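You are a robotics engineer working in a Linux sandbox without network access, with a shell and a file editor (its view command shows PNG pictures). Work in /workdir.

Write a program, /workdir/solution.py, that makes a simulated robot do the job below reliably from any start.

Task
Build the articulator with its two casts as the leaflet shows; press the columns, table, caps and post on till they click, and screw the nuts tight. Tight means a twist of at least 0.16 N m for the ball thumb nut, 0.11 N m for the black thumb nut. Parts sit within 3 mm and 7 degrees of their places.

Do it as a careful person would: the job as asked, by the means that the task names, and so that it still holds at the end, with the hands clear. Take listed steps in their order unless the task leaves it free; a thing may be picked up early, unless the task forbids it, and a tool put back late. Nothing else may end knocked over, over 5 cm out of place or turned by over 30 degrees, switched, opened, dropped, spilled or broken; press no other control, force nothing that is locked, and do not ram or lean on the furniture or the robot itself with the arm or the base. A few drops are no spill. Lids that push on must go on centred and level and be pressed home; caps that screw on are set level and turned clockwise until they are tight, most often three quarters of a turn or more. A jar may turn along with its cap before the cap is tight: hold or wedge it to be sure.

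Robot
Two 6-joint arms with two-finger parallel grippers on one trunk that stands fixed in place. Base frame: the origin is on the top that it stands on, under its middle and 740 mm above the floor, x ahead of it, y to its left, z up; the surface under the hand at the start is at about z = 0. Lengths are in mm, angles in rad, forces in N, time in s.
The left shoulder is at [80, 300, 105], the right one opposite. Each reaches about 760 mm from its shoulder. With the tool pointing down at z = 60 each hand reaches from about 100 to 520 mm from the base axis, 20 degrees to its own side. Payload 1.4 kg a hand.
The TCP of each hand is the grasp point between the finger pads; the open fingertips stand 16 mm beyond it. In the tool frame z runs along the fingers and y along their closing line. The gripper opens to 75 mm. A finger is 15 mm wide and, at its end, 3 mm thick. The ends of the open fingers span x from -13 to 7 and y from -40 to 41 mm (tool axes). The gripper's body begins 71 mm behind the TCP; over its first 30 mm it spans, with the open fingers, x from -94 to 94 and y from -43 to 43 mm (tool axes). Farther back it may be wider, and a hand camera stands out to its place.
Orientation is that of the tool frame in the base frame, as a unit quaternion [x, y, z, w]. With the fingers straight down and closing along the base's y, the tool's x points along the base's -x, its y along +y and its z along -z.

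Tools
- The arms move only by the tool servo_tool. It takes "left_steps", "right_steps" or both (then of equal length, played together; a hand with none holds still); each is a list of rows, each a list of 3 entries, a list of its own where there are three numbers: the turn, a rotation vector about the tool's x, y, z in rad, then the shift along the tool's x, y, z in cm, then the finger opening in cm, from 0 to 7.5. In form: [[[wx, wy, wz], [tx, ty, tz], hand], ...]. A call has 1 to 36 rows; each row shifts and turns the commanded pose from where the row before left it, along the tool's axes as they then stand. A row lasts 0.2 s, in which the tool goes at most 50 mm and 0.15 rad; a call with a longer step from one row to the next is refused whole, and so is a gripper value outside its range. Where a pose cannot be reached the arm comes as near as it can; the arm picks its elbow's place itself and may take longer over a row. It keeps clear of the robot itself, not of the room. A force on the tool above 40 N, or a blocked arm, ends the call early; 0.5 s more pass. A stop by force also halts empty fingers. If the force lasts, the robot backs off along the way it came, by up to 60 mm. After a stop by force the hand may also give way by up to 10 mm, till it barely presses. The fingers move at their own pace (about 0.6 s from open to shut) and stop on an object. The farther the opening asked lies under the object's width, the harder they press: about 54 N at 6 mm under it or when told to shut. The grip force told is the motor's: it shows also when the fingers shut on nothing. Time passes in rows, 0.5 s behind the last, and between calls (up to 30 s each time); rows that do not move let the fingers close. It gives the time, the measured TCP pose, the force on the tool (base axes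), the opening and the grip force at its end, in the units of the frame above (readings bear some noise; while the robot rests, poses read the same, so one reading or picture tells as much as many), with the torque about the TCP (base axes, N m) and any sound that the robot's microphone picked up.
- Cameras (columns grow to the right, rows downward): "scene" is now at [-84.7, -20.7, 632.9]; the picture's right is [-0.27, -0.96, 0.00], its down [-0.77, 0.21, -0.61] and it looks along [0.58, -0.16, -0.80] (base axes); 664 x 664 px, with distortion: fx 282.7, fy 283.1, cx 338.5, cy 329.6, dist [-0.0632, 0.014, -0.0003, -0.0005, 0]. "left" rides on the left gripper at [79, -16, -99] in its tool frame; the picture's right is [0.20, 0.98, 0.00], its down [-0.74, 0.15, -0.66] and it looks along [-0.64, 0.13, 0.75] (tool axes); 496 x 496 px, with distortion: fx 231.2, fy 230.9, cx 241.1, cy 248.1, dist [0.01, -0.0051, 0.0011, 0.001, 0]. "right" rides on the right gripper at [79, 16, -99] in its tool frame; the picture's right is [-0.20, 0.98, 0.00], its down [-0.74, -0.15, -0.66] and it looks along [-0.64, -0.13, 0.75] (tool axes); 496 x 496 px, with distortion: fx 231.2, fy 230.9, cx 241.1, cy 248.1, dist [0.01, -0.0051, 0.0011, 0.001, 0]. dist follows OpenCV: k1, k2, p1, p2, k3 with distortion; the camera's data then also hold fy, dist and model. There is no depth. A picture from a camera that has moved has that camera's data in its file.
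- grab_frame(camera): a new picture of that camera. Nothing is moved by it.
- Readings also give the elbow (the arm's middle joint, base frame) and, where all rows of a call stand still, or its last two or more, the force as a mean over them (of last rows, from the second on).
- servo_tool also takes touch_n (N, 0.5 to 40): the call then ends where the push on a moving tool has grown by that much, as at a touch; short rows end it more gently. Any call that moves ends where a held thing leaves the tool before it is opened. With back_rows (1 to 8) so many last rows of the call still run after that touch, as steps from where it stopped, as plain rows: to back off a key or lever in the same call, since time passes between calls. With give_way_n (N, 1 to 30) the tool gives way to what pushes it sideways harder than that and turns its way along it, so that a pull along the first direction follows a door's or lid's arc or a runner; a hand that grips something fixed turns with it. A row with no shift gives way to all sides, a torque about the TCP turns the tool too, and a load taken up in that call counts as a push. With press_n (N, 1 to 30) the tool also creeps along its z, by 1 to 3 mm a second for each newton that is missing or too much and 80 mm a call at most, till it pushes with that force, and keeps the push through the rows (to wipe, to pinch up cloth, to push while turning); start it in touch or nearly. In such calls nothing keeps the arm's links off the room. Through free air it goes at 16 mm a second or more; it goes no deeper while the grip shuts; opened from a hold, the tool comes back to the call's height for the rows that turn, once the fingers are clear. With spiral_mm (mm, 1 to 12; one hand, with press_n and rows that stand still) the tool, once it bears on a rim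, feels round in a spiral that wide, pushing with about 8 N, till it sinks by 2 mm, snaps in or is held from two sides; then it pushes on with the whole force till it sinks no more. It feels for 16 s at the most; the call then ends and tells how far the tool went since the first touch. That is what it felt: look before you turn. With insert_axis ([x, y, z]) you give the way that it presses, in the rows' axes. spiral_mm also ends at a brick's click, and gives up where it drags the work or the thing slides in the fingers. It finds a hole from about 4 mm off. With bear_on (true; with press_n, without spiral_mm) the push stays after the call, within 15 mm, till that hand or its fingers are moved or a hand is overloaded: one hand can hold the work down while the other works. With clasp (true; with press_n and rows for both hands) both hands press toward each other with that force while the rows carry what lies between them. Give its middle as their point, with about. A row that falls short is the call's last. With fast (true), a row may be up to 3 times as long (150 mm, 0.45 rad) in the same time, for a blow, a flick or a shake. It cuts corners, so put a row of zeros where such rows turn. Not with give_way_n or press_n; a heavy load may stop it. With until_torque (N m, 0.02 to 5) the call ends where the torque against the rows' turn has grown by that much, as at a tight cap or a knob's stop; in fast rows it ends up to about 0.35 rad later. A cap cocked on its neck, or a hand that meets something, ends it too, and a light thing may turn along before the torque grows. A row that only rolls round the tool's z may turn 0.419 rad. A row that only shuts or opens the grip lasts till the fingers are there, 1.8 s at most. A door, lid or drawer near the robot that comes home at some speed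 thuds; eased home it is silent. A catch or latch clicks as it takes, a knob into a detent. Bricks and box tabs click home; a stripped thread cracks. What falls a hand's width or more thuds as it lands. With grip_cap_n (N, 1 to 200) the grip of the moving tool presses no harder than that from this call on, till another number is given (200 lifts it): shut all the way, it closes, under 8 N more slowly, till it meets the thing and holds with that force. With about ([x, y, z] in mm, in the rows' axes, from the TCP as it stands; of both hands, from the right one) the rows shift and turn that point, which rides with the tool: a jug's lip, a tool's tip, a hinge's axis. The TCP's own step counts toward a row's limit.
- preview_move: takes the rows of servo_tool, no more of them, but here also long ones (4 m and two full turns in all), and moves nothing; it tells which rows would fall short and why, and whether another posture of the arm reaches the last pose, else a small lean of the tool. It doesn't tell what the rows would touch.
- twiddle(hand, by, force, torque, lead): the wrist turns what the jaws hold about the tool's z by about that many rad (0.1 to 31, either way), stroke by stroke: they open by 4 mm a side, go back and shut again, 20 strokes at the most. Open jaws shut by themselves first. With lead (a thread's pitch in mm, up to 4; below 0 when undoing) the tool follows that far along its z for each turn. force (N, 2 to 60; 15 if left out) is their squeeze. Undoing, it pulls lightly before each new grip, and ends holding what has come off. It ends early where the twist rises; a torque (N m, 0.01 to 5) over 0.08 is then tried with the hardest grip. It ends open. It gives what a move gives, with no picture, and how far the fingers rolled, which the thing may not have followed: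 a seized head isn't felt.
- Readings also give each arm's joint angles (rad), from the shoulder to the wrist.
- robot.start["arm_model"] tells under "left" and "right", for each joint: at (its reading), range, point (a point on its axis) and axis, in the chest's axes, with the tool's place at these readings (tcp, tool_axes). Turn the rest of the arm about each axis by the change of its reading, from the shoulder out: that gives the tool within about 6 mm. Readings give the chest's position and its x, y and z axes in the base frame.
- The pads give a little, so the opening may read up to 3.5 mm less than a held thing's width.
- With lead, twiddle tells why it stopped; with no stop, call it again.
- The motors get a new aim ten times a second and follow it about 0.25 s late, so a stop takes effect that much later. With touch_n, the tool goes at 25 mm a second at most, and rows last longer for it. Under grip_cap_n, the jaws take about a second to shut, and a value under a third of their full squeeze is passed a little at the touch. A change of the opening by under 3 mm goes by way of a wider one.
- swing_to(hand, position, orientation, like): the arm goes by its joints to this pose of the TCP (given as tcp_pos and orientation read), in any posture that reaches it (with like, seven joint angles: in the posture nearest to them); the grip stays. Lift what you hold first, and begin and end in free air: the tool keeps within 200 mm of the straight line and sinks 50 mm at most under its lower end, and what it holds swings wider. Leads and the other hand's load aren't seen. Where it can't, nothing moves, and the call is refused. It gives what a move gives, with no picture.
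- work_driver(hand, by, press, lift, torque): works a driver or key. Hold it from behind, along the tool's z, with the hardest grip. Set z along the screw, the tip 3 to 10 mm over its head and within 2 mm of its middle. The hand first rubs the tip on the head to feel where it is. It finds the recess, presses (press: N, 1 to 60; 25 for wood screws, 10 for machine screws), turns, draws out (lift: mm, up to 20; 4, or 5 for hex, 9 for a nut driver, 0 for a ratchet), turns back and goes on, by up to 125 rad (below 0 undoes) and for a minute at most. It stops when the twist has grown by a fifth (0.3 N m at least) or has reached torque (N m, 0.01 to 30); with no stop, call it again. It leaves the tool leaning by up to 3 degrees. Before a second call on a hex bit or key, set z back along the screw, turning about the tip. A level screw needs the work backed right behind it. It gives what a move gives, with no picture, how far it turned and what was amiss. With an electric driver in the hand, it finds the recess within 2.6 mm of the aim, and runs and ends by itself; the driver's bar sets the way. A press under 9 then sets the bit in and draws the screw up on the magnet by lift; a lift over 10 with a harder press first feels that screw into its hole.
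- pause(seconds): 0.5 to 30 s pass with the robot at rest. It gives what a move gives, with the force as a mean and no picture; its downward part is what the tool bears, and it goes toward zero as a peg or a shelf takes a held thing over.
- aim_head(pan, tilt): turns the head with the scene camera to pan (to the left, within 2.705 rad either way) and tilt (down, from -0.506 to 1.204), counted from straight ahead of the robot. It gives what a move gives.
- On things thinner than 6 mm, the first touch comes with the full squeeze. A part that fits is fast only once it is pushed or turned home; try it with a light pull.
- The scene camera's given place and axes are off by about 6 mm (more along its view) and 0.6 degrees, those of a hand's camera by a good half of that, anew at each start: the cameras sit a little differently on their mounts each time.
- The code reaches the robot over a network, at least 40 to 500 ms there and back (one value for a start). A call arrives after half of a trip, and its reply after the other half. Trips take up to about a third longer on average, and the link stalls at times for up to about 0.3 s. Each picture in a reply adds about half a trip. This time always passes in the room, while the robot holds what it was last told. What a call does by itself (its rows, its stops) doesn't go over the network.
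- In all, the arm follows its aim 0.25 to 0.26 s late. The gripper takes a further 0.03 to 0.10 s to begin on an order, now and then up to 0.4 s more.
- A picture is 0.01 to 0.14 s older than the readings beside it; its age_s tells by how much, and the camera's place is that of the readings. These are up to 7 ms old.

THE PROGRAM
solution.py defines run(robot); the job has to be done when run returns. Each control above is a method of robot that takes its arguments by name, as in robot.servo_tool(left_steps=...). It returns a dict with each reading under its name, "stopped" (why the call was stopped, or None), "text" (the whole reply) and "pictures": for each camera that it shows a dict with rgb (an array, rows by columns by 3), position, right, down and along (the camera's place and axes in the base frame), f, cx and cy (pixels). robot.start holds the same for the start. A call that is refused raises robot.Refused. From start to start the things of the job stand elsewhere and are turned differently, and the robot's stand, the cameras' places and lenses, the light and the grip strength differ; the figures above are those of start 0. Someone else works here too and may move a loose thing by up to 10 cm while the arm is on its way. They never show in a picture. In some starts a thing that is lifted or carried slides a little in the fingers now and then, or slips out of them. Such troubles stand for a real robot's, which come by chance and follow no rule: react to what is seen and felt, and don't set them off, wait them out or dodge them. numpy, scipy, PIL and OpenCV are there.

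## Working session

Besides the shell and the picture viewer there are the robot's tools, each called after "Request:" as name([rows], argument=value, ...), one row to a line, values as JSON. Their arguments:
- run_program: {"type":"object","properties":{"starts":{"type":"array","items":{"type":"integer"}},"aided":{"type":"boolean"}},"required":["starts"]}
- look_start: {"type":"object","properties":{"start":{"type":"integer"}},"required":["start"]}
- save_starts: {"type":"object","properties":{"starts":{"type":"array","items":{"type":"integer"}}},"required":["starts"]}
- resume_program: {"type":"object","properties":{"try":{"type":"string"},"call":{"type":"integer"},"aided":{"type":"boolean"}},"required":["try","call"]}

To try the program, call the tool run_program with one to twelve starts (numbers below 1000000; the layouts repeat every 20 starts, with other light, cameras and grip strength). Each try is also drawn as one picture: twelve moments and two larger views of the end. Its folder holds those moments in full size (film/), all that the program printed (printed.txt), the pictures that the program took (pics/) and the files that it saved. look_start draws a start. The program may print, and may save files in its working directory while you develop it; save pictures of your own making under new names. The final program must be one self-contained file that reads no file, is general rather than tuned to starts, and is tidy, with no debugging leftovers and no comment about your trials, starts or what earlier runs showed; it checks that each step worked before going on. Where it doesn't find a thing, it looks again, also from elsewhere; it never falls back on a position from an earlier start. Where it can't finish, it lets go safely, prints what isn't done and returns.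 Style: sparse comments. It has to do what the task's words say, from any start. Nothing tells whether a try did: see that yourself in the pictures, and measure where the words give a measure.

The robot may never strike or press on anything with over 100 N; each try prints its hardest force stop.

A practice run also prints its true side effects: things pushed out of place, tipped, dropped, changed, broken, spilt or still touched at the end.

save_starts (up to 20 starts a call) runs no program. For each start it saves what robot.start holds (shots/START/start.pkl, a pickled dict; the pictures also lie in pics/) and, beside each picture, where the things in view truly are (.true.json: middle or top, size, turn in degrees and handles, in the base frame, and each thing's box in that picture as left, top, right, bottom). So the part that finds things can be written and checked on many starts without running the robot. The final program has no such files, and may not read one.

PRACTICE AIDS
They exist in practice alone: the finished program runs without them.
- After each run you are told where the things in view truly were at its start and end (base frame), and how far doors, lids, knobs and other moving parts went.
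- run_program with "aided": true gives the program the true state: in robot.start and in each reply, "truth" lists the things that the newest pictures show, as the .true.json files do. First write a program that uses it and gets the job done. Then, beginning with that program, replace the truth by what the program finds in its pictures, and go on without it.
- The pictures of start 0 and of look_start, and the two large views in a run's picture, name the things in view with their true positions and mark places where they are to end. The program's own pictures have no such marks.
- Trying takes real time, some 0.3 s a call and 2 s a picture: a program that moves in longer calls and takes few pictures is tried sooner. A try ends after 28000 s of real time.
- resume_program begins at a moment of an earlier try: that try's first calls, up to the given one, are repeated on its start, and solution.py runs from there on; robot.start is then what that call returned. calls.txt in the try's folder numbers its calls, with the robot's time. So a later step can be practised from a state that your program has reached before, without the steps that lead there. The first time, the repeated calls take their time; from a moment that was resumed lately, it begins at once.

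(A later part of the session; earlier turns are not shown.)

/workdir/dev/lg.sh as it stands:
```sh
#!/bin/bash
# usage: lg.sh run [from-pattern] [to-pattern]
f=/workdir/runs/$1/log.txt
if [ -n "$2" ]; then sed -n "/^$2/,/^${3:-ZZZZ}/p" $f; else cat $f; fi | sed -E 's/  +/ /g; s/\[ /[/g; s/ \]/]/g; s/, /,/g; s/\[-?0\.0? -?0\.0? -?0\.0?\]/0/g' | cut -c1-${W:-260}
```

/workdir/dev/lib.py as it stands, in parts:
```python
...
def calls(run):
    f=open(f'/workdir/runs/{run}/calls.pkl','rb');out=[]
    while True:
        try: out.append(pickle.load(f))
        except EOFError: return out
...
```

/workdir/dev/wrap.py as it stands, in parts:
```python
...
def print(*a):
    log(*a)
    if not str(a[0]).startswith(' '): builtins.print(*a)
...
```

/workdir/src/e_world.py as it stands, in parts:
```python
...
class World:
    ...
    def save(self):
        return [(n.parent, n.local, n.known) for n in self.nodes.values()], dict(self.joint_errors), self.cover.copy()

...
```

```bash
cd /workdir; grep -n "range" runs/013_start[012]/log.txt; W=230 dev/lg.sh 013_start0 " *range" ; echo; W=200 dev/lg.sh 013_start1 " *range" | grep -v "LOOK" | grep -E "nut|until|range" | cut -c1-250
```

```text
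runs/013_start0/log.txt:6:  FIND 7.0s {'base': ([310, -84], [0.84, 508.02, 0.91, 0.95]), 'rack': ([416, -209], [0.97, 144.91, 0.78, 1.0]), 'red column': ([421, 157], [0.97, 74.26, 0.63, 0.98]), 'blue column': ([418, 220], [0.96, 76.69, 0.76, 0.98]), 'left ball nut': ([360, 157], [0.79, 65.31, 0.77, 0.84]), 'right ball nut': ([360, 222], [0.74, 67.4, 0.75, 0.85]), 'green plate': ([225, -199], [0.94, 134.31, 0.9, 1.0]), 'lower cast': ([230, -296], [0.95, 140.32, 0.92, 0.78]), 'wax bite': ([326, 61], [0.83, 96.67, 0.86, 1.0]), 'orange plate': ([320, -239], [0.76, 132.1, 0.83, 1.0]), 'left teal cap': ([239, 220], [0.93, 61.36, 0.97, 1.0]), 'right teal cap': ([239, 160], [0.96, 60.13, 0.95, 1.0]), 'red cap': ([406, -109], [1.0, 39.21, 0.78, 1.0])} still ['cross bar', 'incisal table', 'upper cast', 'upper frame', 'black nut', 'post', 'incisal pin', 'left lock pin', 'right lock pin']
runs/013_start0/log.txt:138:  range right 7 [15, -75]
runs/013_start1/log.txt:6:  FIND 7.5s {'base': ([310, -86], [0.89, 596.69, 0.9, 0.95]), 'rack': ([417, -211], [0.98, 165.58, 0.77, 1.0]), 'red column': ([420, 155], [0.99, 83.85, 0.69, 0.98]), 'blue column': ([420, 220], [0.98, 87.15, 0.86, 0.98]), 'left ball nut': ([360, 155], [0.88, 75.38, 0.74, 0.84]), 'right ball nut': ([360, 220], [0.82, 77.64, 0.69, 0.84]), 'green plate': ([225, -201], [0.99, 158.42, 0.91, 1.0]), 'lower cast': ([231, -299], [0.98, 157.87, 0.92, 0.74]), 'wax bite': ([327, 60], [0.94, 113.86, 0.89, 1.0]), 'orange plate': ([321, -241], [0.86, 146.19, 0.79, 1.0]), 'left teal cap': ([240, 220], [0.97, 73.22, 0.91, 1.0]), 'right teal cap': ([240, 160], [0.97, 71.57, 0.96, 1.0]), 'red cap': ([406, -111], [0.98, 46.49, 0.78, 1.0])} still ['cross bar', 'incisal table', 'upper cast', 'upper frame', 'black nut', 'post', 'incisal pin',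 'left lock pin', 'right lock pin']
runs/013_start1/log.txt:132:  range right 16 [165, -60]
runs/013_start2/log.txt:6:  FIND 6.8s {'base': ([311, -81], [0.83, 514.6, 0.89, 0.95]), 'rack': ([415, -203], [0.95, 153.18, 0.78, 1.0]), 'red column': ([418, 157], [0.98, 78.52, 0.65, 0.98]), 'blue column': ([418, 222], [0.98, 80.1, 0.83, 0.98]), 'left ball nut': ([359, 222], [0.81, 67.57, 0.75, 0.85]), 'right ball nut': ([359, 158], [0.81, 65.91, 0.7, 0.84]), 'green plate': ([227, -194], [0.99, 136.23, 0.85, 1.0]), 'lower cast': ([232, -289], [0.96, 138.32, 0.88, 0.75]), 'wax bite': ([327, 63], [0.94, 97.02, 0.83, 1.0]), 'orange plate': ([321, -233], [0.92, 137.18, 0.83, 1.0]), 'left teal cap': ([239, 220], [0.96, 59.56, 0.92, 1.0]), 'right teal cap': ([240, 160], [0.96, 58.79, 0.95, 1.0]), 'red cap': ([405, -105], [1.0, 39.59, 0.74, 1.0])} still ['cross bar', 'incisal table', 'upper cast', 'upper frame', 'black nut', 'post', 'incisal pin', 'left lock pin', 'right lock pin']
runs/013_start2/log.txt:131:  range right 16 [165, -60]
 range right 7 [15,-75]
97 t191 l=16rows [186.9 442.1 -103.9] [-0.48 -0.06 -1.35] g31 -> [309.9,392.2,217.3] F [0.6,0.0,-0.7] M [0.03,-0.01,-0.01] gap 31.7 0.0
98 t194 r=10rows [154.3 319.9 62.6] [-0.09 0.35 0.19] g37 -> [313.3,-30.0,171.8] F [1.7,2.1,2.4] M [-0.01,0.02,0.06] gap 37.1 0.0
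99 LOOK right 0.7s all 0.89 {'left ball nut': [0.86,238.2,0.7,0.83]}
100 t196 r=4rows [3.6 -3.4 35.2] [0.12 0.04 0.] g37 -> [308.2,-29.5,137.8] F [2.4,0.7,2.7] M [0.0,0.05,0.02] gap 37.1 0.0
101 LOOK right 0.8s all 0.89 {}
102 t199 r=3rows [0. 1.1 6.4] 0 g37 -> [308.3,-28.6,130.5] F [-3.5,-3.3,-3.5] M [0.01,-0.01,0.04] gap 37.1 0.0
103 t224 twiddle hand=right by=6.28 force=15 torque=0.2 lead=1.0 -> [309.3,-31.1,131.0] F [5.1,3.7,3.8] M [-0.15,0.0,0.1] gap 23.6 14.9 fingers rolled: 0.052 strokes: 3 stopped: the arm has no room for the strokes
104 LOOK right 0.8s all 0.89 {'left ball nut': [0.76,244.08,0.74,0.67]}
 nut [-0.26 0.05 84.6] base [5.18 0.06] -0.34
 hand in nut [1.55 -1.74 18.69]
105 t227 r=7rows [1.2 1. -0.1] [-0.01 -0. -0.85] g24 -> [309.4,-29.5,131.2] F [-5.9,-5.9,-0.5] M [0.1,-0.02,-0.02] gap 24.0 2.5
106 t252 twiddle hand=right by=12.56 force=15 torque=0.2 lead=1.0 -> [310.1,-33.1,130.7] F [-5.6,-3.5,-0.1] M [0.09,-0.04,0.09] gap 23.4 13.7 fingers rolled: 0.052 strokes: 3 stopped: the arm has no room for the strokes
107 LOOK right 0.9s all 0.89 {'left ball nut': [0.78,259.04,0.73,0.7]}
 nut [-0.26 0.08 84.57] base [5.29 0.08] -0.37
 hand in nut [3.06 -3.22 18.27]
108 t255 r=7rows [3. 1.7 -0.4] [-0.02 -0.01 -0.86] g23 -> [310.1,-30.2,132.2] F [-4.5,-4.0,0.3] M [-0.07,0.04,-0.03] gap 24.3 2.6
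109 t279 twiddle hand=right by=12.56 force=15 torque=0.2 lead=1.0 -> [310.6,-35.3,132.4] F [4.7,3.3,3.7] M [-0.09,0.03,0.05] gap 23.2 13.6 fingers rolled: 0.052 strokes: 3 stopped: the arm has no room for the strokes
110 LOOK right 0.9s all 0.89 {'left ball nut': [0.77,273.7,0.74,0.74]}
 nut [-0.12 0.05 84.93] base [5.32 0.08] -0.37
 hand in nut [4.38 -4.93 19.86]
111 t282 r=7rows [4.9 2.7 1.] [-0.01 -0.01 -0.87] g23 -> [310.7,-29.9,132.6] F [4.3,4.1,3.6] M [-0.04,-0.01,-0.1] gap 23.2 1.5
112 t306 twiddle hand=right by=12.56 force=15 torque=0.2 lead=1.0 -> [310.7,-33.6,131.7] F [-2.0,-0.8,0.5] M [0.03,-0.02,0.06] gap 23.2 10.0 fingers rolled: 0.052 strokes: 3 stopped: the arm has no room for the strokes
113 LOOK right 0.8s all 0.89 {'left ball nut': [0.79,263.91,0.71,0.72]}
 nut [-0.02 0.08 84.75] base [5.34 0.15] -0.3
 hand in nut [3.71 -3.84 19.41]
114 t309 r=7rows [3.6 1.9 0.4] [-0.01 -0. -0.86] g23 -> [311.0,-30.4,132.1] F [-5.3,-5.3,-1.3] M [-0.02,-0.02,-0.05] gap 23.2 0.9
115 t311 r=5rows [-0. 1.8 -39.8] [-0.12 -0.03 -0.] g23 -> [310.2,-29.6,170.5] F [1.8,2.4,-0.4] M [-0.09,-0.03,0.01] gap 23.2 0.4
SNAP 115

 range right 16 [165,-60]
100 t196 r=21rows [1.4 -1.6 -2.4] [0.01 -0. 2.62] g0 until_torque=0.25 -> [307.1,-22.5,129.4] F [6.5,5.5,2.2] M [-0.05,0.02,0.04] gap 23.0 21.7 heard: pop
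 nut [0.42 -0.4 84.4] base [4.67 -0.24] 0.13
106 t211 r=21rows [2.7 -1.7 0.1] [0.01 -0. 2.62] g0 until_torque=0.25 -> [307.6,-22.3,130.0] F [4.8,4.8,3.6] M [-0.07,-0.11,0.1] gap 22.5 24.2 heard: snap
 nut [0.43 -0.44 83.57] base [4.42 0.] 0.16
112 t226 r=21rows [1.9 -2.4 -0.3] [0.01 -0. 2.62] g0 until_torque=0.25 -> [306.8,-21.5,129.1] F [2.4,2.7,2.6] M [0.04,-0.1,0.09] gap 23.3 22.4
 nut [0.4 -0.47 83.21] base [4.35 0.26] 0.18
118 t239 r=21rows [2.6 -1.8 -0.1] [0.01 -0. 2.62] g0 until_torque=0.25 -> [307.5,-22.3,130.0] F [4.6,4.2,6.8] M [-0.13,0.0,0.09] gap 23.0 21.8
 nut [0.41 -0.52 82.71] base [4.4 0.16] 0.18
124 t252 r=21rows [1.9 -1.6 -0.1] [0. 0. 2.62] g0 until_torque=0.25 -> [306.8,-21.7,130.0] F [3.1,3.4,6.3] M [-0.14,-0.1,0.09] gap 23.0 24.5
 nut [0.4 -0.56 82.51] base [4.42 0.21] 0.22
130 t266 r=21rows [2. -1.6 -0.2] [0.01 -0. 2.62] g0 until_torque=0.25 -> [307.2,-21.7,128.5] F [1.3,0.8,2.9] M [0.06,-0.02,0.09] gap 23.2 23.6
 nut [0.39 -0.59 81.94] base [4.46 0.3] 0.25
136 t280 r=21rows [2. -1.9 1.5] [0. -0. 2.62] g0 until_torque=0.25 -> [306.7,-21.1,128.7] F [4.7,4.4,7.7] M [-0.05,0.11,0.09] gap 23.2 24.0
 nut [0.37 -0.64 81.56] base [4.4 0.41] 0.22
142 t297 r=21rows [2. -1.1 0.] [0.01 -0. 2.62] g0 until_torque=0.25 -> [306.2,-21.3,127.6] F [-3.9,-5.6,-0.5] M [0.01,-0.05,0.05] gap 22.8 24.8
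 nut [0.33 -0.64 81.04] base [4.47 0.46] 0.26
148 t310 r=21rows [2.9 -1.8 0.6] [0. -0. 2.62] g0 until_torque=0.25 -> [307.5,-22.1,129.1] F [3.5,3.3,8.2] M [-0.19,-0.03,0.09] gap 23.0 22.0
 nut [0.33 -0.65 80.8] base [4.41 0.54] 0.25
154 t324 r=21rows [2. -0.8 0.7] [0.01 -0.01 2.62] g0 until_torque=0.25 -> [306.9,-22.1,126.5] F [0.4,0.6,1.5] M [0.03,0.0,0.08] gap 23.0 22.1
 nut [0.31 -0.66 80.33] base [4.41 0.44] 0.27
160 t338 r=21rows [2.4 -2. -0.] [0.01 -0. 2.62] g0 until_torque=0.25 -> [307.1,-22.0,126.2] F [-4.8,-4.2,-0.4] M [0.03,-0.03,0.05] gap 23.0 24.2
 nut [0.3 -0.65 80.1] base [4.39 0.44] 0.27
166 t352 r=21rows [1.7 -1.8 -0.2] [0.01 -0. 2.62] g0 until_torque=0.25 -> [306.6,-21.7,126.6] F [3.8,3.6,8.0] M [-0.17,-0.05,0.04] gap 22.9 22.4
 nut [0.29 -0.66 79.74] base [4.38 0.39] 0.28
```

```bash
cd /workdir; grep -h -A1 -E "^(red column|blue column|left ball nut)" runs/013_start[0125]/log.txt | grep -v SNAP | grep -v '^--'; grep -h "plan" runs/013_start1/log.txt; W=210 dev/lg.sh 013_start1 " *range" "112" | cut -c1-220; grep -h heard runs/013*/log.txt | sed -E 's/.*heard/heard/' | sort | uniq -c
```

```text
red column
blue column
left ball nut
left ball nut
red column
blue column
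left ball nut
left ball nut
red column
blue column
left ball nut
left ball nut
red column
blue column
  plan 1.9s left c0.33 grip0 pitch 8 yaws -75 -45
  plan 3.9s left c0.58 grip0 pitch 24 yaws 0 -60
  plan 0.6s right c0.21 grip0 pitch 0 yaws 90 90
  plan 2.0s left c0.32 grip0 pitch 16 yaws -30 -60
 range right 16 [165,-60]
93 t182 l=14rows [187.9 426.1 -99.5] [-0.44 -0.06 -1.37] g31 -> [309.2,392.2,215.8] F [2.6,0.9,2.9] M [0.06,0.04,-0.01] gap 31.8 0.0
94 t186 r=19rows [-277.5 239. 75.7] [-0.43 0.09 -2.41] g37 -> [306.7,-20.6,171.2] F [-2.5,-4.7,-3.7] M [0.03,-0.01,-0.05] gap 37.3 0.1
95 LOOK right 0.4s all 0.88 {'red column': [0.39,14.2,1.0,0.11],'left ball nut': [0.8,227.67,0.8,0.86]}
96 t188 r=4rows [0.8 2.3 37.6] [-0.06 0.01 -0.01] g37 -> [306.1,-19.8,133.4] F [1.1,0.6,1.9] M [-0.06,-0.02,-0.04] gap 37.3 0.0
97 LOOK right 0.4s all 0.89 {'red column': [0.57,38.4,1.0,0.22]}
98 t190 r=2rows [0.4 0.2 4.9] [0. -0.01 0.] g37 -> [306.3,-20.5,126.3] F [2.9,5.0,2.7] M [-0.05,-0.03,-0.05] gap 37.3 0.0
99 t192 r=1rows 0 0 g0 grip_cap_n=25 -> [306.5,-20.2,126.0] F [3.9,5.3,1.1] M [-0.08,0.0,0.01] gap 23.1 22.7
100 t196 r=21rows [1.4 -1.6 -2.4] [0.01 -0. 2.62] g0 until_torque=0.25 -> [307.1,-22.5,129.4] F [6.5,5.5,2.2] M [-0.05,0.02,0.04] gap 23.0 21.7 heard: pop
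101 t198 r=1rows 0 0 g33 -> [307.8,-23.0,129.3] F [2.8,3.6,1.4] M [-0.05,0.01,0.04] gap 32.8 0.0
102 t202 r=21rows [-1.6 1.9 0.1] [-0.01 0. -2.62] g33 -> [307.3,-19.8,128.8] F [-1.2,-1.4,-3.0] M [-0.01,-0.01,-0.03] gap 32.8 0.1
103 LOOK right 0.8s all 0.88 {'red column': [0.46,43.54,1.0,0.24],'left ball nut': [0.78,279.42,0.82,0.84]}
 nut [0.42 -0.4 84.4] base [4.67 -0.24] 0.13
104 t204 r=1rows [-0.8 1. -0.7] [-0. 0.01 -0.] g33 -> [305.8,-19.2,129.3] F [3.3,3.9,0.7] M [0.01,-0.05,-0.01] gap 32.8 0.0
105 t205 r=1rows 0 0 g0 grip_cap_n=25 -> [305.5,-19.0,129.7] F [-2.8,-3.8,-0.1] M [0.0,-0.01,0.02] gap 22.5 23.7
106 t211 r=21rows [2.7 -1.7 0.1] [0.01 -0. 2.62] g0 until_torque=0.25 -> [307.6,-22.3,130.0] F [4.8,4.8,3.6] M [-0.07,-0.11,0.1] gap 22.5 24.2 heard: snap
107 t212 r=1rows 0 0 g33 -> [306.8,-22.0,129.4] F [-0.9,-1.5,-2.5] M [0.01,-0.04,0.02] gap 33.0 0.0
108 t216 r=21rows [-1.5 1.9 0.1] [-0.01 0. -2.62] g33 -> [306.6,-20.1,129.8] F [3.4,4.1,0.5] M [0.0,0.01,-0.03] gap 33.0 0.1
109 LOOK right 0.6s all 0.89 {'red column': [0.48,40.74,1.0,0.23],'left ball nut': [0.77,274.99,0.84,0.83]}
 nut [0.43 -0.44 83.57] base [4.42 0.] 0.16
110 t218 r=1rows [-1.2 0.4 1.4] [0. -0. -0.01] g33 -> [305.3,-19.9,128.1] F [4.3,7.3,2.6] M [-0.04,-0.01,-0.05] gap 33.0 0.0
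111 t219 r=1rows 0 0 g0 grip_cap_n=25 -> [305.6,-19.5,127.7] F [1.8,-2.3,-0.2] M [0.08,0.03,0.02] gap 23.3 22.5
112 t226 r=21rows [1.9 -2.4 -0.3] [0.01 -0. 2.62] g0 until_torque=0.25 -> [306.8,-21.5,129.1] F [2.4,2.7,2.6] M [0.04,-0.1,0.09] gap 23.3 22.4
      2 heard: pop
      9 heard: snap
      1 heard: snap stopped in row 10 (left hand): the force on the tool changed by as much as was asked; the commanded pose now lies on the row's line, as far along as the tool got
      1 heard: snap stopped in row 11 (left hand): the force on the tool changed by as much as was asked; the commanded pose now lies on the row's line, as far along as the tool got
      1 heard: snap stopped in row 9 (right hand): the force on the tool changed by as much as was asked; the commanded pose now lies on the row's line, as far along as the tool got
```

```bash
cd /workdir; W=230 dev/lg.sh 013_start5 "cross bar" | cut -c1-230 | head -70
```

```text
cross bar
SNAP 60
 plan 0.4s right c0.26 grip0 pitch 8 yaws 90 90
61 t132 l=25rows [140.9 546.4 -206.7] [-0.85 0.11 -1.07] g27 -> [307.2,392.4,217.8] F [4.0,0.6,3.7] M [-0.01,0.04,0.0] gap 26.8 0.0
62 t137 r=18rows [-175.5 451.8 186.1] [-0.51 0.22 -1.87] g36 -> [233.5,49.0,67.7] F [2.5,4.9,1.4] M [-0.08,0.01,-0.01] gap 35.8 0.1
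63 LOOK right 0.6s all 0.94 {'cross bar': [0.97,551.14,0.97,1.0]}
64 t139 r=4rows [0.8 1. 35.3] [-0. -0.01 -0.] g36 -> [230.8,53.1,32.1] F [1.5,0.4,1.5] M [-0.03,-0.03,0.0] gap 35.8 0.1
65 LOOK right 0.4s all 0.89 {}
66 t141 r=2rows [-0. -0.2 4.6] [-0. -0.01 0.] g36 -> [230.5,54.2,27.5] F [-1.2,-4.9,-0.2] M [-0.05,-0.06,0.0] gap 35.8 0.1
67 t142 r=1rows 0 0 g0 -> [231.4,55.0,27.0] F [-2.5,-5.0,-0.4] M [0.07,-0.1,-0.04] gap 21.1 53.9
68 t143 r=2rows [-2.6 -0.9 -14.3] 0 g0 -> [232.6,55.5,39.3] F [-0.3,0.1,-3.1] M [-0.04,-0.06,-0.02] gap 21.1 54.3
69 t147 r=12rows [119.4 -77.6 -136.6] [0.01 -0. -0.01] g0 -> [313.6,-89.9,147.0] F [1.4,2.1,2.4] M [-0.05,0.01,-0.03] gap 21.1 54.3
70 LOOK right 0.7s all 0.88 {'cross bar': [0.94,498.23,0.92,0.72]}
71 t149 r=2rows [-2.5 1.1 11.4] [0.01 0. -0.] g0 -> [311.4,-84.7,136.3] F [0.6,0.3,-1.0] M [0.02,0.01,0.0] gap 21.1 54.3
72 LOOK right 0.6s all 0.87 {'cross bar': [0.92,498.6,0.93,0.72]}
 off [0.13 0.12 -0.22] [0.34 0.24 0.02] in hand [2.66 0.01 17.81] 171.7
73 t152 r=13rows [4.4 -0.3 29.1] [0. 0.01 -0.] g0 touch_n=14 -> [310.4,-83.6,129.1] F [-4.8,-3.0,-1.8] M [0.05,-0.03,0.04] gap 21.2 54.5 stopped in row 8 (right hand): the force on the tool changed by as much as was asked; the com
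 lowered [-1.07 1.21 18.23 -0. -0. 0.]
74 LOOK right 0.6s all 0.88 {'red column': [0.58,19.25,0.58,0.1],'cross bar': [0.94,498.67,0.94,0.72]}
 seen [-0.81 1.65 18.27 -0. -0. 0.]
75 t154 r=1rows [1.5 -1.4 0.] 0 g0 -> [311.4,-84.5,128.7] F [-5.3,-3.5,-2.0] M [0.09,-0.04,0.01] gap 21.2 53.6
76 t155 r=1rows 0 0 g30 -> [311.0,-84.1,128.9] F [1.0,0.2,0.2] M [-0.02,0.0,-0.04] gap 30.1 0.1
77 t157 r=3rows [-3. 0.8 -16.] 0 g30 -> [311.5,-84.1,144.7] F [-4.0,-4.5,-3.3] M [0.04,-0.05,0.0] gap 30.1 0.1
78 LOOK right 0.9s all 0.80 {'red column': [0.39,47.2,0.02,0.25],'blue column': [0.62,112.92,0.02,0.56],'cross bar': [0.63,552.98,0.98,0.86]}
 ends [-2.53 -0.45 100.63] [-0.74 0.93 -0.33]
cross bar
SNAP 78
 plan 0.4s right c0.38 grip0 pitch 8 yaws 90 91
79 t159 r=2rows [0.6 1.8 -21.9] [-0.02 0.02 0.01] g36 -> [309.7,-87.7,167.0] F [-4.3,-4.0,-3.4] M [-0.01,-0.04,0.02] gap 36.1 0.0
80 LOOK right 0.8s all 0.84 {'cross bar': [0.64,566.91,0.99,1.0]}
81 t162 r=4rows [4.6 -1.6 35.3] [-0.01 0. 0.01] g36 -> [311.0,-90.0,132.8] F [-0.7,1.5,1.5] M [-0.03,-0.03,-0.01] gap 36.1 0.0
82 LOOK right 1.7s all 0.83 {'blue column': [0.84,91.65,0.03,0.46],'post': [0.54,13.83,0.92,0.2]}
83 t165 r=3rows [-1.5 0.6 7.2] [-0.01 -0.01 -0.01] g36 -> [310.6,-87.2,125.6] F [0.4,0.6,2.6] M [-0.06,0.0,-0.01] gap 36.1 0.2
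84 t166 r=1rows 0 0 g0 -> [309.3,-87.1,124.8] F [-3.9,-3.0,0.1] M [0.05,-0.05,0.0] gap 22.1 53.6
85 t167 r=2rows [-1.7 2. -14.] [-0.01 0. 0.] g0 -> [309.6,-85.8,137.0] F [-3.9,-3.8,-3.3] M [0.01,-0.05,0.03] gap 22.1 53.9
86 t168 r=1rows [-0.3 -2. -10.9] [0.04 -0.01 -0.01] g0 -> [312.2,-86.0,148.1] F [4.5,4.8,2.8] M [0.0,0.07,0.0] gap 22.1 53.6
87 LOOK right 1.1s all 0.83 {'cross bar': [0.62,500.07,0.98,0.73]}
88 t171 r=3rows [2.7 0.1 12.3] [0.01 -0.01 -0.01] g0 -> [310.9,-88.1,135.7] F [4.7,3.6,1.1] M [-0.05,0.02,0.0] gap 22.1 54.4
89 LOOK right 0.7s all 0.84 {'red column': [0.72,18.23,0.07,0.1],'cross bar': [0.64,499.7,0.98,0.73]}
 off [-1.39 -0.63 -0.04] [-0.35 0.68 0.13] in hand [0.87 0.2 17.22] 171.0
90 t175 r=13rows [3.9 -1.7 29.4] [0.01 -0.01 0.] g0 touch_n=14 -> [304.9,-89.1,123.4] F [-4.5,-2.6,-2.0] M [0.04,0.11,-0.03] gap 9.3 54.0 stopped in row 9 (right hand): the force on the tool changed by as much as was asked; the co
the cross bar slipped out of the right hand
91 t176 r=1rows 0 0 g21 -> [304.5,-89.3,123.6] F [-3.5,-1.5,-1.9] M [0.01,-0.01,-0.02] gap 21.2 0.1
92 t178 r=4rows [-4.5 1. -29.8] 0 g21 -> [307.0,-89.7,153.5] F [-2.8,-2.6,-3.1] M [0.05,-0.02,-0.01] gap 21.2 0.1
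93 t181 r=15rows [180.4 -234.1 -99.7] [0.51 -0.17 1.87] g21 -> [311.5,-391.5,217.1] F [2.2,-1.2,1.7] M [-0.02,0.02,0.03] gap 21.2 0.1
94 LOOK scene 0.7s all 0.91 {'red column': [0.59,76.04,0.6,0.98],'blue column': [0.61,75.95,0.65,0.98]}
 FIND 1.7s {'cross bar': ([369,-103],[0.83,162.68,0.99,0.79])} still []
cross bar
SNAP 94
 plan 0.6s right c0.38 grip0 pitch 8 yaws 91 91
95 t189 r=17rows [-181.2 204.3 189.7] [-0.47 0.19 -1.87] g36 -> [373.7,-105.6,62.7] F [-0.3,0.4,2.0] M [-0.03,0.04,-0.05] gap 36.1 0.1
 FIND 1.2s {} still ['cross bar']
96 LOOK right 2.4s all 0.68 {'right teal cap': [0.04,36.77,0.03,0.51],'cross bar': [0.04,559.46,0.24,0.87]}
the cross bar is not where it was
97 t196 r=19rows [214.3 -177.9 -195.9] [0.47 -0.19 1.87] g36 -> [311.1,-391.5,216.0] F [3.9,-1.5,3.7] M [0.06,0.06,0.03] gap 36.1 0.0
98 LOOK scene 0.7s all 0.92 {'red column': [0.58,75.96,0.6,0.98]}
 FIND 2.1s {'cross bar': ([369,-102],[0.8,161.01,0.99,0.78])} still []
cross bar
SNAP 98
 plan 0.7s right c0.39 grip0 pitch 8 yaws 91 91
99 t205 r=17rows [-183.4 204.4 189.2] [-0.47 0.19 -1.87] g36 -> [376.6,-106.0,65.9] F [0.1,-0.8,3.2] M [-0.09,0.07,0.0] gap 36.1 0.1
 FIND 1.2s {} still ['cross bar']
100 LOOK right 2.6s all 0.69 {'right teal cap': [0.2,40.26,0.03,0.54],'cross bar': [0.0,494.14,0.18,0.84]}
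the cross bar is not where it was
101 t212 r=17rows [211.2 -172. -192.1] [0.47 -0.18 1.87] g36 -> [310.7,-391.7,214.7] F [2.3,0.0,2.2] M [-0.02,-0.01,0.02] gap 36.1 0.0
102 LOOK scene 0.7s all 0.92 {'red column': [0.6,75.94,0.61,0.98],'blue column': [0.6,75.84,0.64,0.98]}
 FIND 1.8s {'cross bar': ([369,-102],[0.8,163.92,0.99,0.79])} still []
cross bar
SNAP 102
Traceback (most recent call last):
```

```bash
cd /workdir; cat > dev/ov.py <<'E'
import sys
from PIL import Image
# usage: ov.py run cols size x0,y0,x1,y1 n n n
run,cols,size,crop=sys.argv[1],int(sys.argv[2]),int(sys.argv[3]),eval(sys.argv[4])
import glob
fs=[]
for a in sys.argv[5:]:
    r,n=(a.split(':') if ':' in a else (run,a))
    fs.append(f'/workdir/runs/{r}/ov/{int(n.rstrip("f")):04d}{"f" if n.endswith("f") else ""}.jpg')
ims=[Image.open(f) for f in fs];ims=[i.crop(crop) if crop else i for i in ims]
ims=[i.resize((size,size*i.height//i.width),Image.LANCZOS) for i in ims]
h=max(i.height for i in ims);W=Image.new('RGB',(cols*size,h*((len(ims)+cols-1)//cols)))
for k,i in enumerate(ims): W.paste(i,(k%cols*size,k//cols*h))
W.save('/workdir/pics/a.png')
E
python3 dev/ov.py 013_start5 2 800 "(150,330,850,850)" 72 74 78 80
```

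```text
(no output)
```

View /workdir/pics/a.png

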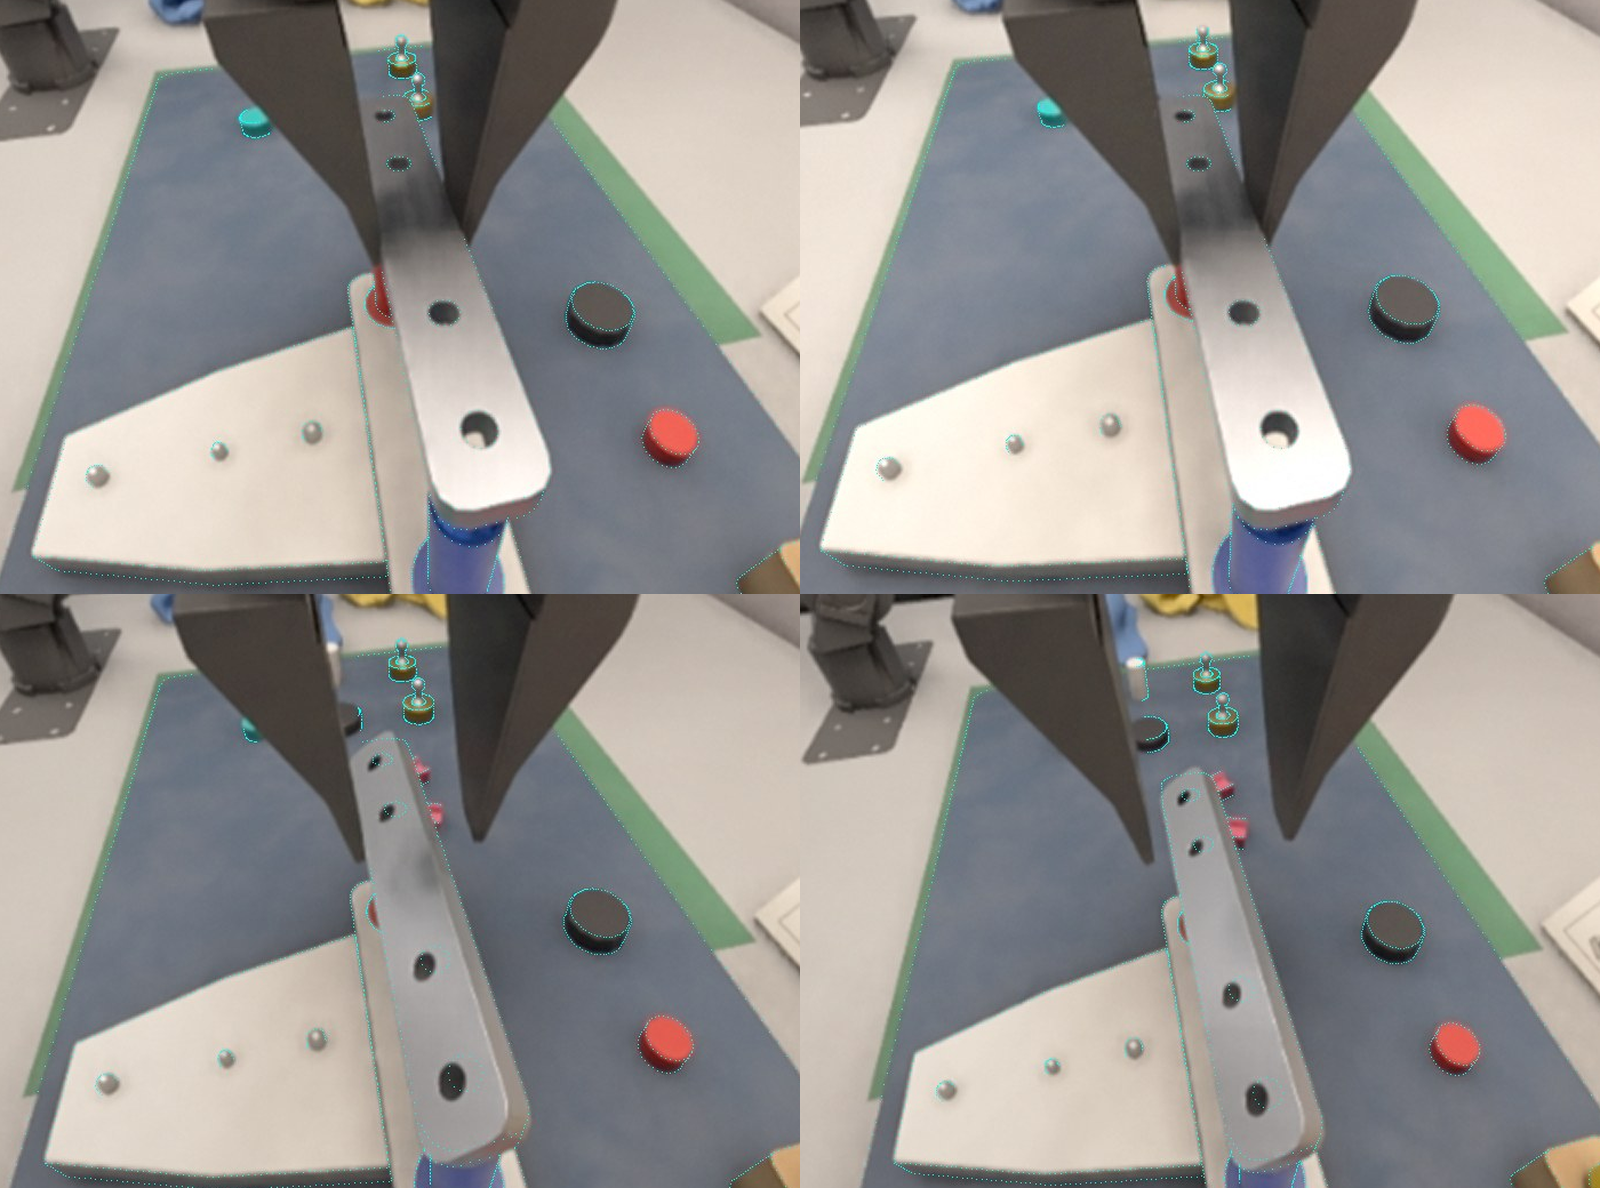

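```bash
cd /workdir; W=230 dev/lg.sh 013_start6 "lower cast" | cut -c1-200 | head -22; echo; W=330 dev/lg.sh 013_start8 "green plate" | grep -E "^[a-z]|off|lowered|seen|ends|pressed|touch_n|plan" | cut -c1-210
```

```text
lower cast
SNAP 64
 plan 0.5s right c0.28 grip0 pitch 0 yaws -0 -0
65 t125 l=22rows [370.3 330.3 -183.8] [-0.49 -0.32 -2.59] g40 -> [313.9,392.6,217.5] F [2.6,0.5,2.3] M [0.09,-0.06,-0.05] gap 40.6 0.0
66 t127 r=5rows [124.5 77.1 116.3] [-0.09 0.35 -0.28] g75 -> [240.1,-298.1,72.7] F [1.7,-0.5,2.1] M [-0.04,0.02,-0.04] gap 75.1 0.1
67 LOOK right 0.6s all 0.95 {'black nut': [1.0,14.79,0.1,0.12],'lower cast': [0.98,436.73,0.85,0.71]}
68 t129 r=3rows [2.8 2.3 33.1] [-0.01 -0. -0.] g75 -> [238.8,-294.7,40.6] F [-0.4,0.4,2.2] M [-0.03,0.03,-0.01] gap 75.1 0.0
69 LOOK right 0.4s all 0.94 {}
70 t131 r=2rows [0.3 0.1 5.8] 0 g75 -> [238.1,-294.0,35.5] F [-0.1,-0.1,2.7] M [-0.02,0.06,-0.04] gap 75.1 0.0
71 t132 r=1rows 0 0 g0 -> [237.8,-294.3,35.4] F [2.3,0.4,2.1] M [-0.01,0.02,-0.01] gap 63.1 52.9
72 t133 r=2rows [-0.5 0.1 -14.8] 0 g0 -> [239.6,-293.9,47.8] F [-0.9,0.5,-3.7] M [-0.05,-0.03,-0.02] gap 63.1 53.0
73 t136 r=9rows [-4.8 219.6 -30.3] [-0.03 0.04 -0.] g0 -> [250.5,-80.5,91.4] F [2.5,2.1,1.5] M [0.0,0.01,-0.02] gap 0.1 40.8 stopped in row 9 (right hand): the held thing left the tool; the commanded 
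the lower cast slipped out of the right hand
74 t137 r=1rows 0 0 g12 -> [250.3,-80.4,91.3] F [0.6,0.8,1.4] M [-0.01,0.0,0.0] gap 11.7 0.0
75 t139 r=4rows [0. 1.7 -29.8] 0 g12 -> [250.6,-79.3,121.1] F [0.8,0.5,-2.7] M [0.04,-0.04,0.01] gap 11.7 0.0
76 t141 r=9rows [-134.8 -298.2 -104.7] [0.1 -0.41 0.27] g12 -> [311.4,-391.1,216.2] F [-2.0,1.1,-4.1] M [0.01,-0.05,-0.05] gap 11.7 0.1
77 LOOK scene 0.7s all 0.92 {}
 FIND 1.4s {} still ['lower cast']
78 t145 r=4rows [111.1 31. 52.7] [-0.06 0.35 -0.17] g75 -> [230.4,-337.3,136.2] F [1.3,-0.7,2.2] M [-0.03,0.02,-0.04] gap 75.0 0.0
79 LOOK right 0.5s all 0.94 {}
 FIND 0.5s {} still ['lower cast']
80 t148 r=5rows [-6.1 197.1 6.2] [-0.05 0.03 -0.54] g75 -> [226.7,-146.9,135.3] F [-3.7,-3.9,-2.0] M [-0.04,-0.03,0.06] gap 75.0 0.2

green plate
 plan 0.9s right c0.21 grip0 pitch 0 yaws 0 0
 off [-0.59 -1.41 0.7] [-0. 0.08 0.2] in hand [8.41 -0.14 17.64] 179.6
31 t76 r=9rows [-0.2 1.9 18.7] 0 g0 touch_n=14 -> [258.0,-82.4,43.9] F [-1.7,-1.8,1.5] M [-0.03,0.03,0.01] gap 62.5 54.3 stopped in row 9 (right hand): the force on the tool changed by as much as was asked; the
 lowered [-0.15 0.33 0. -0. -0. -0.]
 seen [-0.39 0.37 0.38 -0. 0. -0.]
 ends [-60.62 0.33 18.92] [-0.12 0.67 0.07]
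incisal table
 plan 0.5s left c0.06 grip0 pitch 0 yaws 0 -45
 off [0.79 1.6 1.] [0.63 -0.02 -0.] in hand [-0.97 0.07 16.92] 179.8
59 t122 l=9rows [-0.3 -0.2 20.3] [0.01 -0.01 0.] g0 touch_n=14 -> [188.4,-85.3,44.4] F [2.0,-2.9,7.5] M [0.13,-0.1,-0.03] gap 31.1 54.3
 lowered [-0.59 -1.21 -0.5 -0. 0. -0.]
 seen [0.34 -0.38 -0.08 -0. -0. 0.]
 pressed [-0.12 -0.61 -1.67 -0.01 -0. -0.]
 ends [-117.73 -0.4 18.12] [-0.31 0.74 -45.31]
incisal table
 plan 0.9s right c0.07 grip0 pitch 0 yaws 45 45
 off [0.68 -0.4 1.98] [0.13 -0.05 -0.] in hand [0.98 0.02 18.02] 179.8
78 t154 r=9rows [0.6 0.9 21.4] 0 g0 touch_n=14 -> [192.1,-82.8,45.0] F [-1.0,-1.4,2.5] M [0.09,0.06,-0.01] gap 31.2 53.5 heard: snap stopped in row 9 (right hand): the force on the tool changed by as much as wa
 lowered [-0.05 0.05 0.42 -0. -0. 0.]
 seen [-0.24 -0.04 0.75 -0. -0.01 0.]
 ends [-118.3 -0.11 18.89] [0.04 -0.06 -45.18]
lower cast
 plan 1.0s right c0.28 grip0 pitch 0 yaws 0 0
 off [-0.57 -2.78 1.51] [-0.27 -0.32 0.04] in hand [7.36 -0.04 28.55] 179.2
95 t180 r=9rows [-1.1 3.2 19.6] [-0. 0.01 -0.] g0 touch_n=14 -> [257.3,-82.9,63.2] F [4.7,2.7,8.0] M [0.02,-0.2,-0.02] gap 62.9 54.7
 lowered [-1.15 0.17 -0.46 -0. 0. 0.]
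 seen [0.04 -0.38 -0.15 -0. -0. -0.]
 ends [-0.02 -0.37 8.67] [-0.25 -0.49 0.06]
wax bite
 plan 1.1s right c0.42 grip0 pitch 16 yaws 20 21
 off [-0.35 -0.43 -1.85] [-0.57 0.24 -0.09] in hand [15.8 -15.36 14.19] 163.5
112 t204 r=7rows [3.8 0.4 12.5] [-0.01 -0.01 -0.] g0 touch_n=14 -> [254.3,-63.6,89.5] F [-0.9,-1.4,5.3] M [-0.18,0.18,-0.03] gap 14.7 53.6
 lowered [0.4 1.02 -0.72 -0. -0. 0.]
 seen [0.54 0.89 -0.07 -0. -0.01 0.]
 ends [-0.68 0.95 36.08] [-0.06 0.12 -0.1]
upper cast
 plan 0.6s right c0.31 grip0 pitch 0 yaws 0 0
 off [-0.95 -0.59 0.24] [-0.18 -0.13 -0.31] in hand [6.86 0. 37.43] 179.6
129 t231 r=7rows [-0.9 0.8 14.8] 0 g0 touch_n=14 -> [255.7,-83.4,115.3] F [3.7,2.2,7.1] M [-0.16,-0.08,0.02] gap 62.9 53.7
 lowered [-1.03 0.31 -0.9 0. -0. -0.]
 seen [-0.36 -0. -0.34 -0. -0.01 -0.]
 ends [-0.65 0.37 42.67] [-0.33 -0.03 -0.15]
orange plate
 plan 0.9s right c0.50 grip1 pitch 8 yaws 90 90
 off [2.44 0.66 0.88] [-0.15 0. -0.12] in hand [0.99 0.08 17.86] 172.0
146 t259 r=9rows [4. 2.5 18.8] 0 g0 touch_n=14 -> [247.6,-86.0,136.2] F [-2.7,-3.4,-1.1] M [-0.03,0.02,0.01] gap 53.6 54.4 stopped in row 9 (right hand): the force on the tool changed by as much as was asked; t
 lowered [-0.53 -0.12 -0.09 0.01 -0. -0.]
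 seen [-0.46 -0.29 0.04 0.01 -0. -0.]
 ends [0.3 0.64 39.31] [-0.05 0.31 -0.17]
```

```bash
cd /workdir; W=230 dev/lg.sh 013_start8 "57 " "79 " | cut -c1-200; cd dev; python3 - <<'E'
from lib import *
for s in (0,1,2,5,6,8):
    C=calls(f'013_start{s}')
    print(s,[(i,c[0],[l for l in c[2]['text'].split('\n') if 'heard' in l]) for i,c in enumerate(C) if i and c[2] and 'heard' in c[2]['text']])
print(C[59][2].keys()); print(C[60][2]['text'])
print(calls('013_start6')[73][2]['text'][-600:])
E
```

```text
57 t119 l=3rows [-1.6 -1.5 12.1] [-0. 0.01 0.] g0 -> [189.9,-83.3,61.2] F [-5.0,9.6,-2.5] M [0.01,-0.02,-0.01] gap 31.1 53.9
58 LOOK left 0.3s all 0.88 {'incisal table': [0.8,215.62,0.84,0.66]}
 off [0.79 1.6 1.] [0.63 -0.02 -0.] in hand [-0.97 0.07 16.92] 179.8
59 t122 l=9rows [-0.3 -0.2 20.3] [0.01 -0.01 0.] g0 touch_n=14 -> [188.4,-85.3,44.4] F [2.0,-2.9,7.5] M [0.13,-0.1,-0.03] gap 31.1 54.3
 lowered [-0.59 -1.21 -0.5 -0. 0. -0.]
60 LOOK left 0.6s all 0.86 {'incisal table': [0.77,217.74,0.87,0.66]}
 seen [0.34 -0.38 -0.08 -0. -0. 0.]
61 t125 l=5rows [0.1 -0.4 8.3] 0 g0 -> [188.0,-84.8,42.9] F [2.8,-4.4,20.0] M [0.41,-0.24,-0.08] gap 31.1 54.0
 pressed [-0.12 -0.61 -1.67 -0.01 -0. -0.]
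62 t126 l=3rows [0.1 -0.5 -12.] 0 g0 -> [188.5,-85.7,44.9] F [-2.0,7.9,-1.1] M [-0.05,-0.01,0.0] gap 31.1 53.6
63 t128 l=1rows 0 0 g40 -> [189.2,-86.6,45.4] F [-0.6,-1.2,0.8] M [0.0,0.01,-0.03] gap 39.9 0.2 heard: snap
64 t130 l=3rows [-2. -1.6 -18.5] 0 g40 -> [190.9,-88.3,64.0] F [-1.0,2.7,-1.3] M [-0.07,-0.06,-0.02] gap 39.9 0.0
65 LOOK left 0.7s all 0.87 {'incisal table': [0.81,308.53,0.91,0.97]}
 ends [-117.73 -0.4 18.12] [-0.31 0.74 -45.31]
incisal table
SNAP 65
 plan 0.9s right c0.07 grip0 pitch 0 yaws 45 45
66 t136 l=17rows [0.4 546.9 -198.6] [-0.27 -0.46 -1.09] g40 -> [313.3,391.6,217.5] F [2.6,0.7,4.0] M [0.04,-0.02,0.05] gap 39.9 0.1
67 t139 r=10rows [112.2 346.8 120.2] [-0.22 0.41 -1.07] g46 -> [189.6,-86.2,86.0] F [1.5,1.8,2.3] M [0.04,0.02,-0.02] gap 46.1 0.1
68 LOOK right 0.8s all 0.94 {'incisal table': [0.87,270.88,0.98,1.0]}
69 t142 r=4rows [-3.1 0.3 35.2] 0 g46 -> [190.4,-85.2,52.5] F [-0.4,0.1,2.5] M [-0.04,0.02,-0.01] gap 46.1 0.0
70 LOOK right 0.6s all 0.91 {}
71 t144 r=3rows [-2.1 -0.3 6.9] [-0. -0.01 0.] g46 -> [193.8,-83.6,45.5] F [-0.6,-0.1,0.7] M [-0.06,0.03,-0.02] gap 46.1 0.0
72 t146 r=1rows 0 0 g0 -> [192.7,-83.3,45.2] F [1.8,3.2,2.3] M [-0.06,0.0,0.04] gap 31.2 54.1
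73 t147 r=2rows [0.6 1. -14.7] 0 g0 -> [192.8,-82.2,57.0] F [0.3,0.6,-2.9] M [0.0,0.0,0.01] gap 31.2 54.0 heard: pop
74 t148 r=2rows [0.7 -0.6 -14.9] [0.01 -0. -0.01] g0 -> [192.5,-83.6,73.5] F [-1.6,-3.9,-2.9] M [0.02,-0.02,0.02] gap 31.2 54.1
75 LOOK right 0.6s all 0.92 {'incisal table': [0.92,219.96,0.9,0.7]}
76 t150 r=3rows [-0.1 0.7 13.5] [0. 0. -0.01] g0 -> [193.2,-83.2,62.0] F [-1.0,-0.4,1.6] M [-0.03,0.01,-0.05] gap 31.2 53.7
77 LOOK right 0.6s all 0.90 {'incisal table': [0.91,222.01,0.9,0.69]}
 off [0.68 -0.4 1.98] [0.13 -0.05 -0.] in hand [0.98 0.02 18.02] 179.8
78 t154 r=9rows [0.6 0.9 21.4] 0 g0 touch_n=14 -> [192.1,-82.8,45.0] F [-1.0,-1.4,2.5] M [0.09,0.06,-0.01] gap 31.2 53.5 heard: snap stopped in row 9 (right hand): the force on the tool changed by as 
 lowered [-0.05 0.05 0.42 -0. -0. 0.]
79 LOOK right 0.6s all 0.93 {'incisal table': [0.96,222.15,0.93,0.69]}
0 [(36, 'servo_tool', ['heard: snap']), (55, 'servo_tool', ['heard: snap'])]
1 [(32, 'servo_tool', ['heard: snap']), (51, 'servo_tool', ['heard: snap']), (100, 'servo_tool', ['heard: pop']), (106, 'servo_tool', ['heard: snap'])]
2 [(32, 'servo_tool', ['heard: snap']), (51, 'servo_tool', ['heard: snap'])]
5 [(36, 'servo_tool', ['heard: snap']), (55, 'servo_tool', ['heard: snap'])]
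6 [(59, 'servo_tool', ['heard: snap'])]
8 [(63, 'servo_tool', ['heard: snap']), (73, 'servo_tool', ['heard: pop']), (78, 'servo_tool', ['heard: snap'])]
dict_keys(['stopped', 'text', 'time', 'left_tcp_pos', 'left_orientation', 'left_force', 'left_moment', 'left_finger_gap', 'left_gripper_force', 'left_joint angles', 'left_elbow', 'right_tcp_pos', 'right_orientation', 'right_force', 'right_moment', 'right_finger_gap', 'right_gripper_force', 'right_joint angles', 'right_elbow', "left joints allow a turn about the tool's z of", 'chest position', 'chest axes', 'head pan, tilt', 'pictures'])
taken
8]
right_tcp_pos: [250.5, -80.5, 91.4]
right_orientation: [0.021, 0.999, 0.025, 0.002]
right_force: [2.5, 2.1, 1.5]
right_moment: [0.0, 0.01, -0.02]
right_finger_gap: 0.1
right_gripper_force: 40.8
right_joint angles: [0.731, 0.157, 0.0, 1.789, 1.159, 1.538, 0.773]
right_elbow: [107.1, -257.9, 367.5]
right joints allow a turn about the tool's z of: [1.222, -2.967]
chest position: [-0.0, -0.1, 104.9]
chest axes: [[1.0, 0.0, 0.0], [0.0, 1.0, 0.0], [0.0, 0.0, 1.0]]
head pan, tilt: [-0.22, 0.845]
stopped in row 9 (right hand): the held thing left the tool; the commanded pose is now the measured one
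```

```bash
cd /workdir; python3 dev/ov.py 013_start6 3 600 "0" 77 79 81
```

```text
(no output)
```

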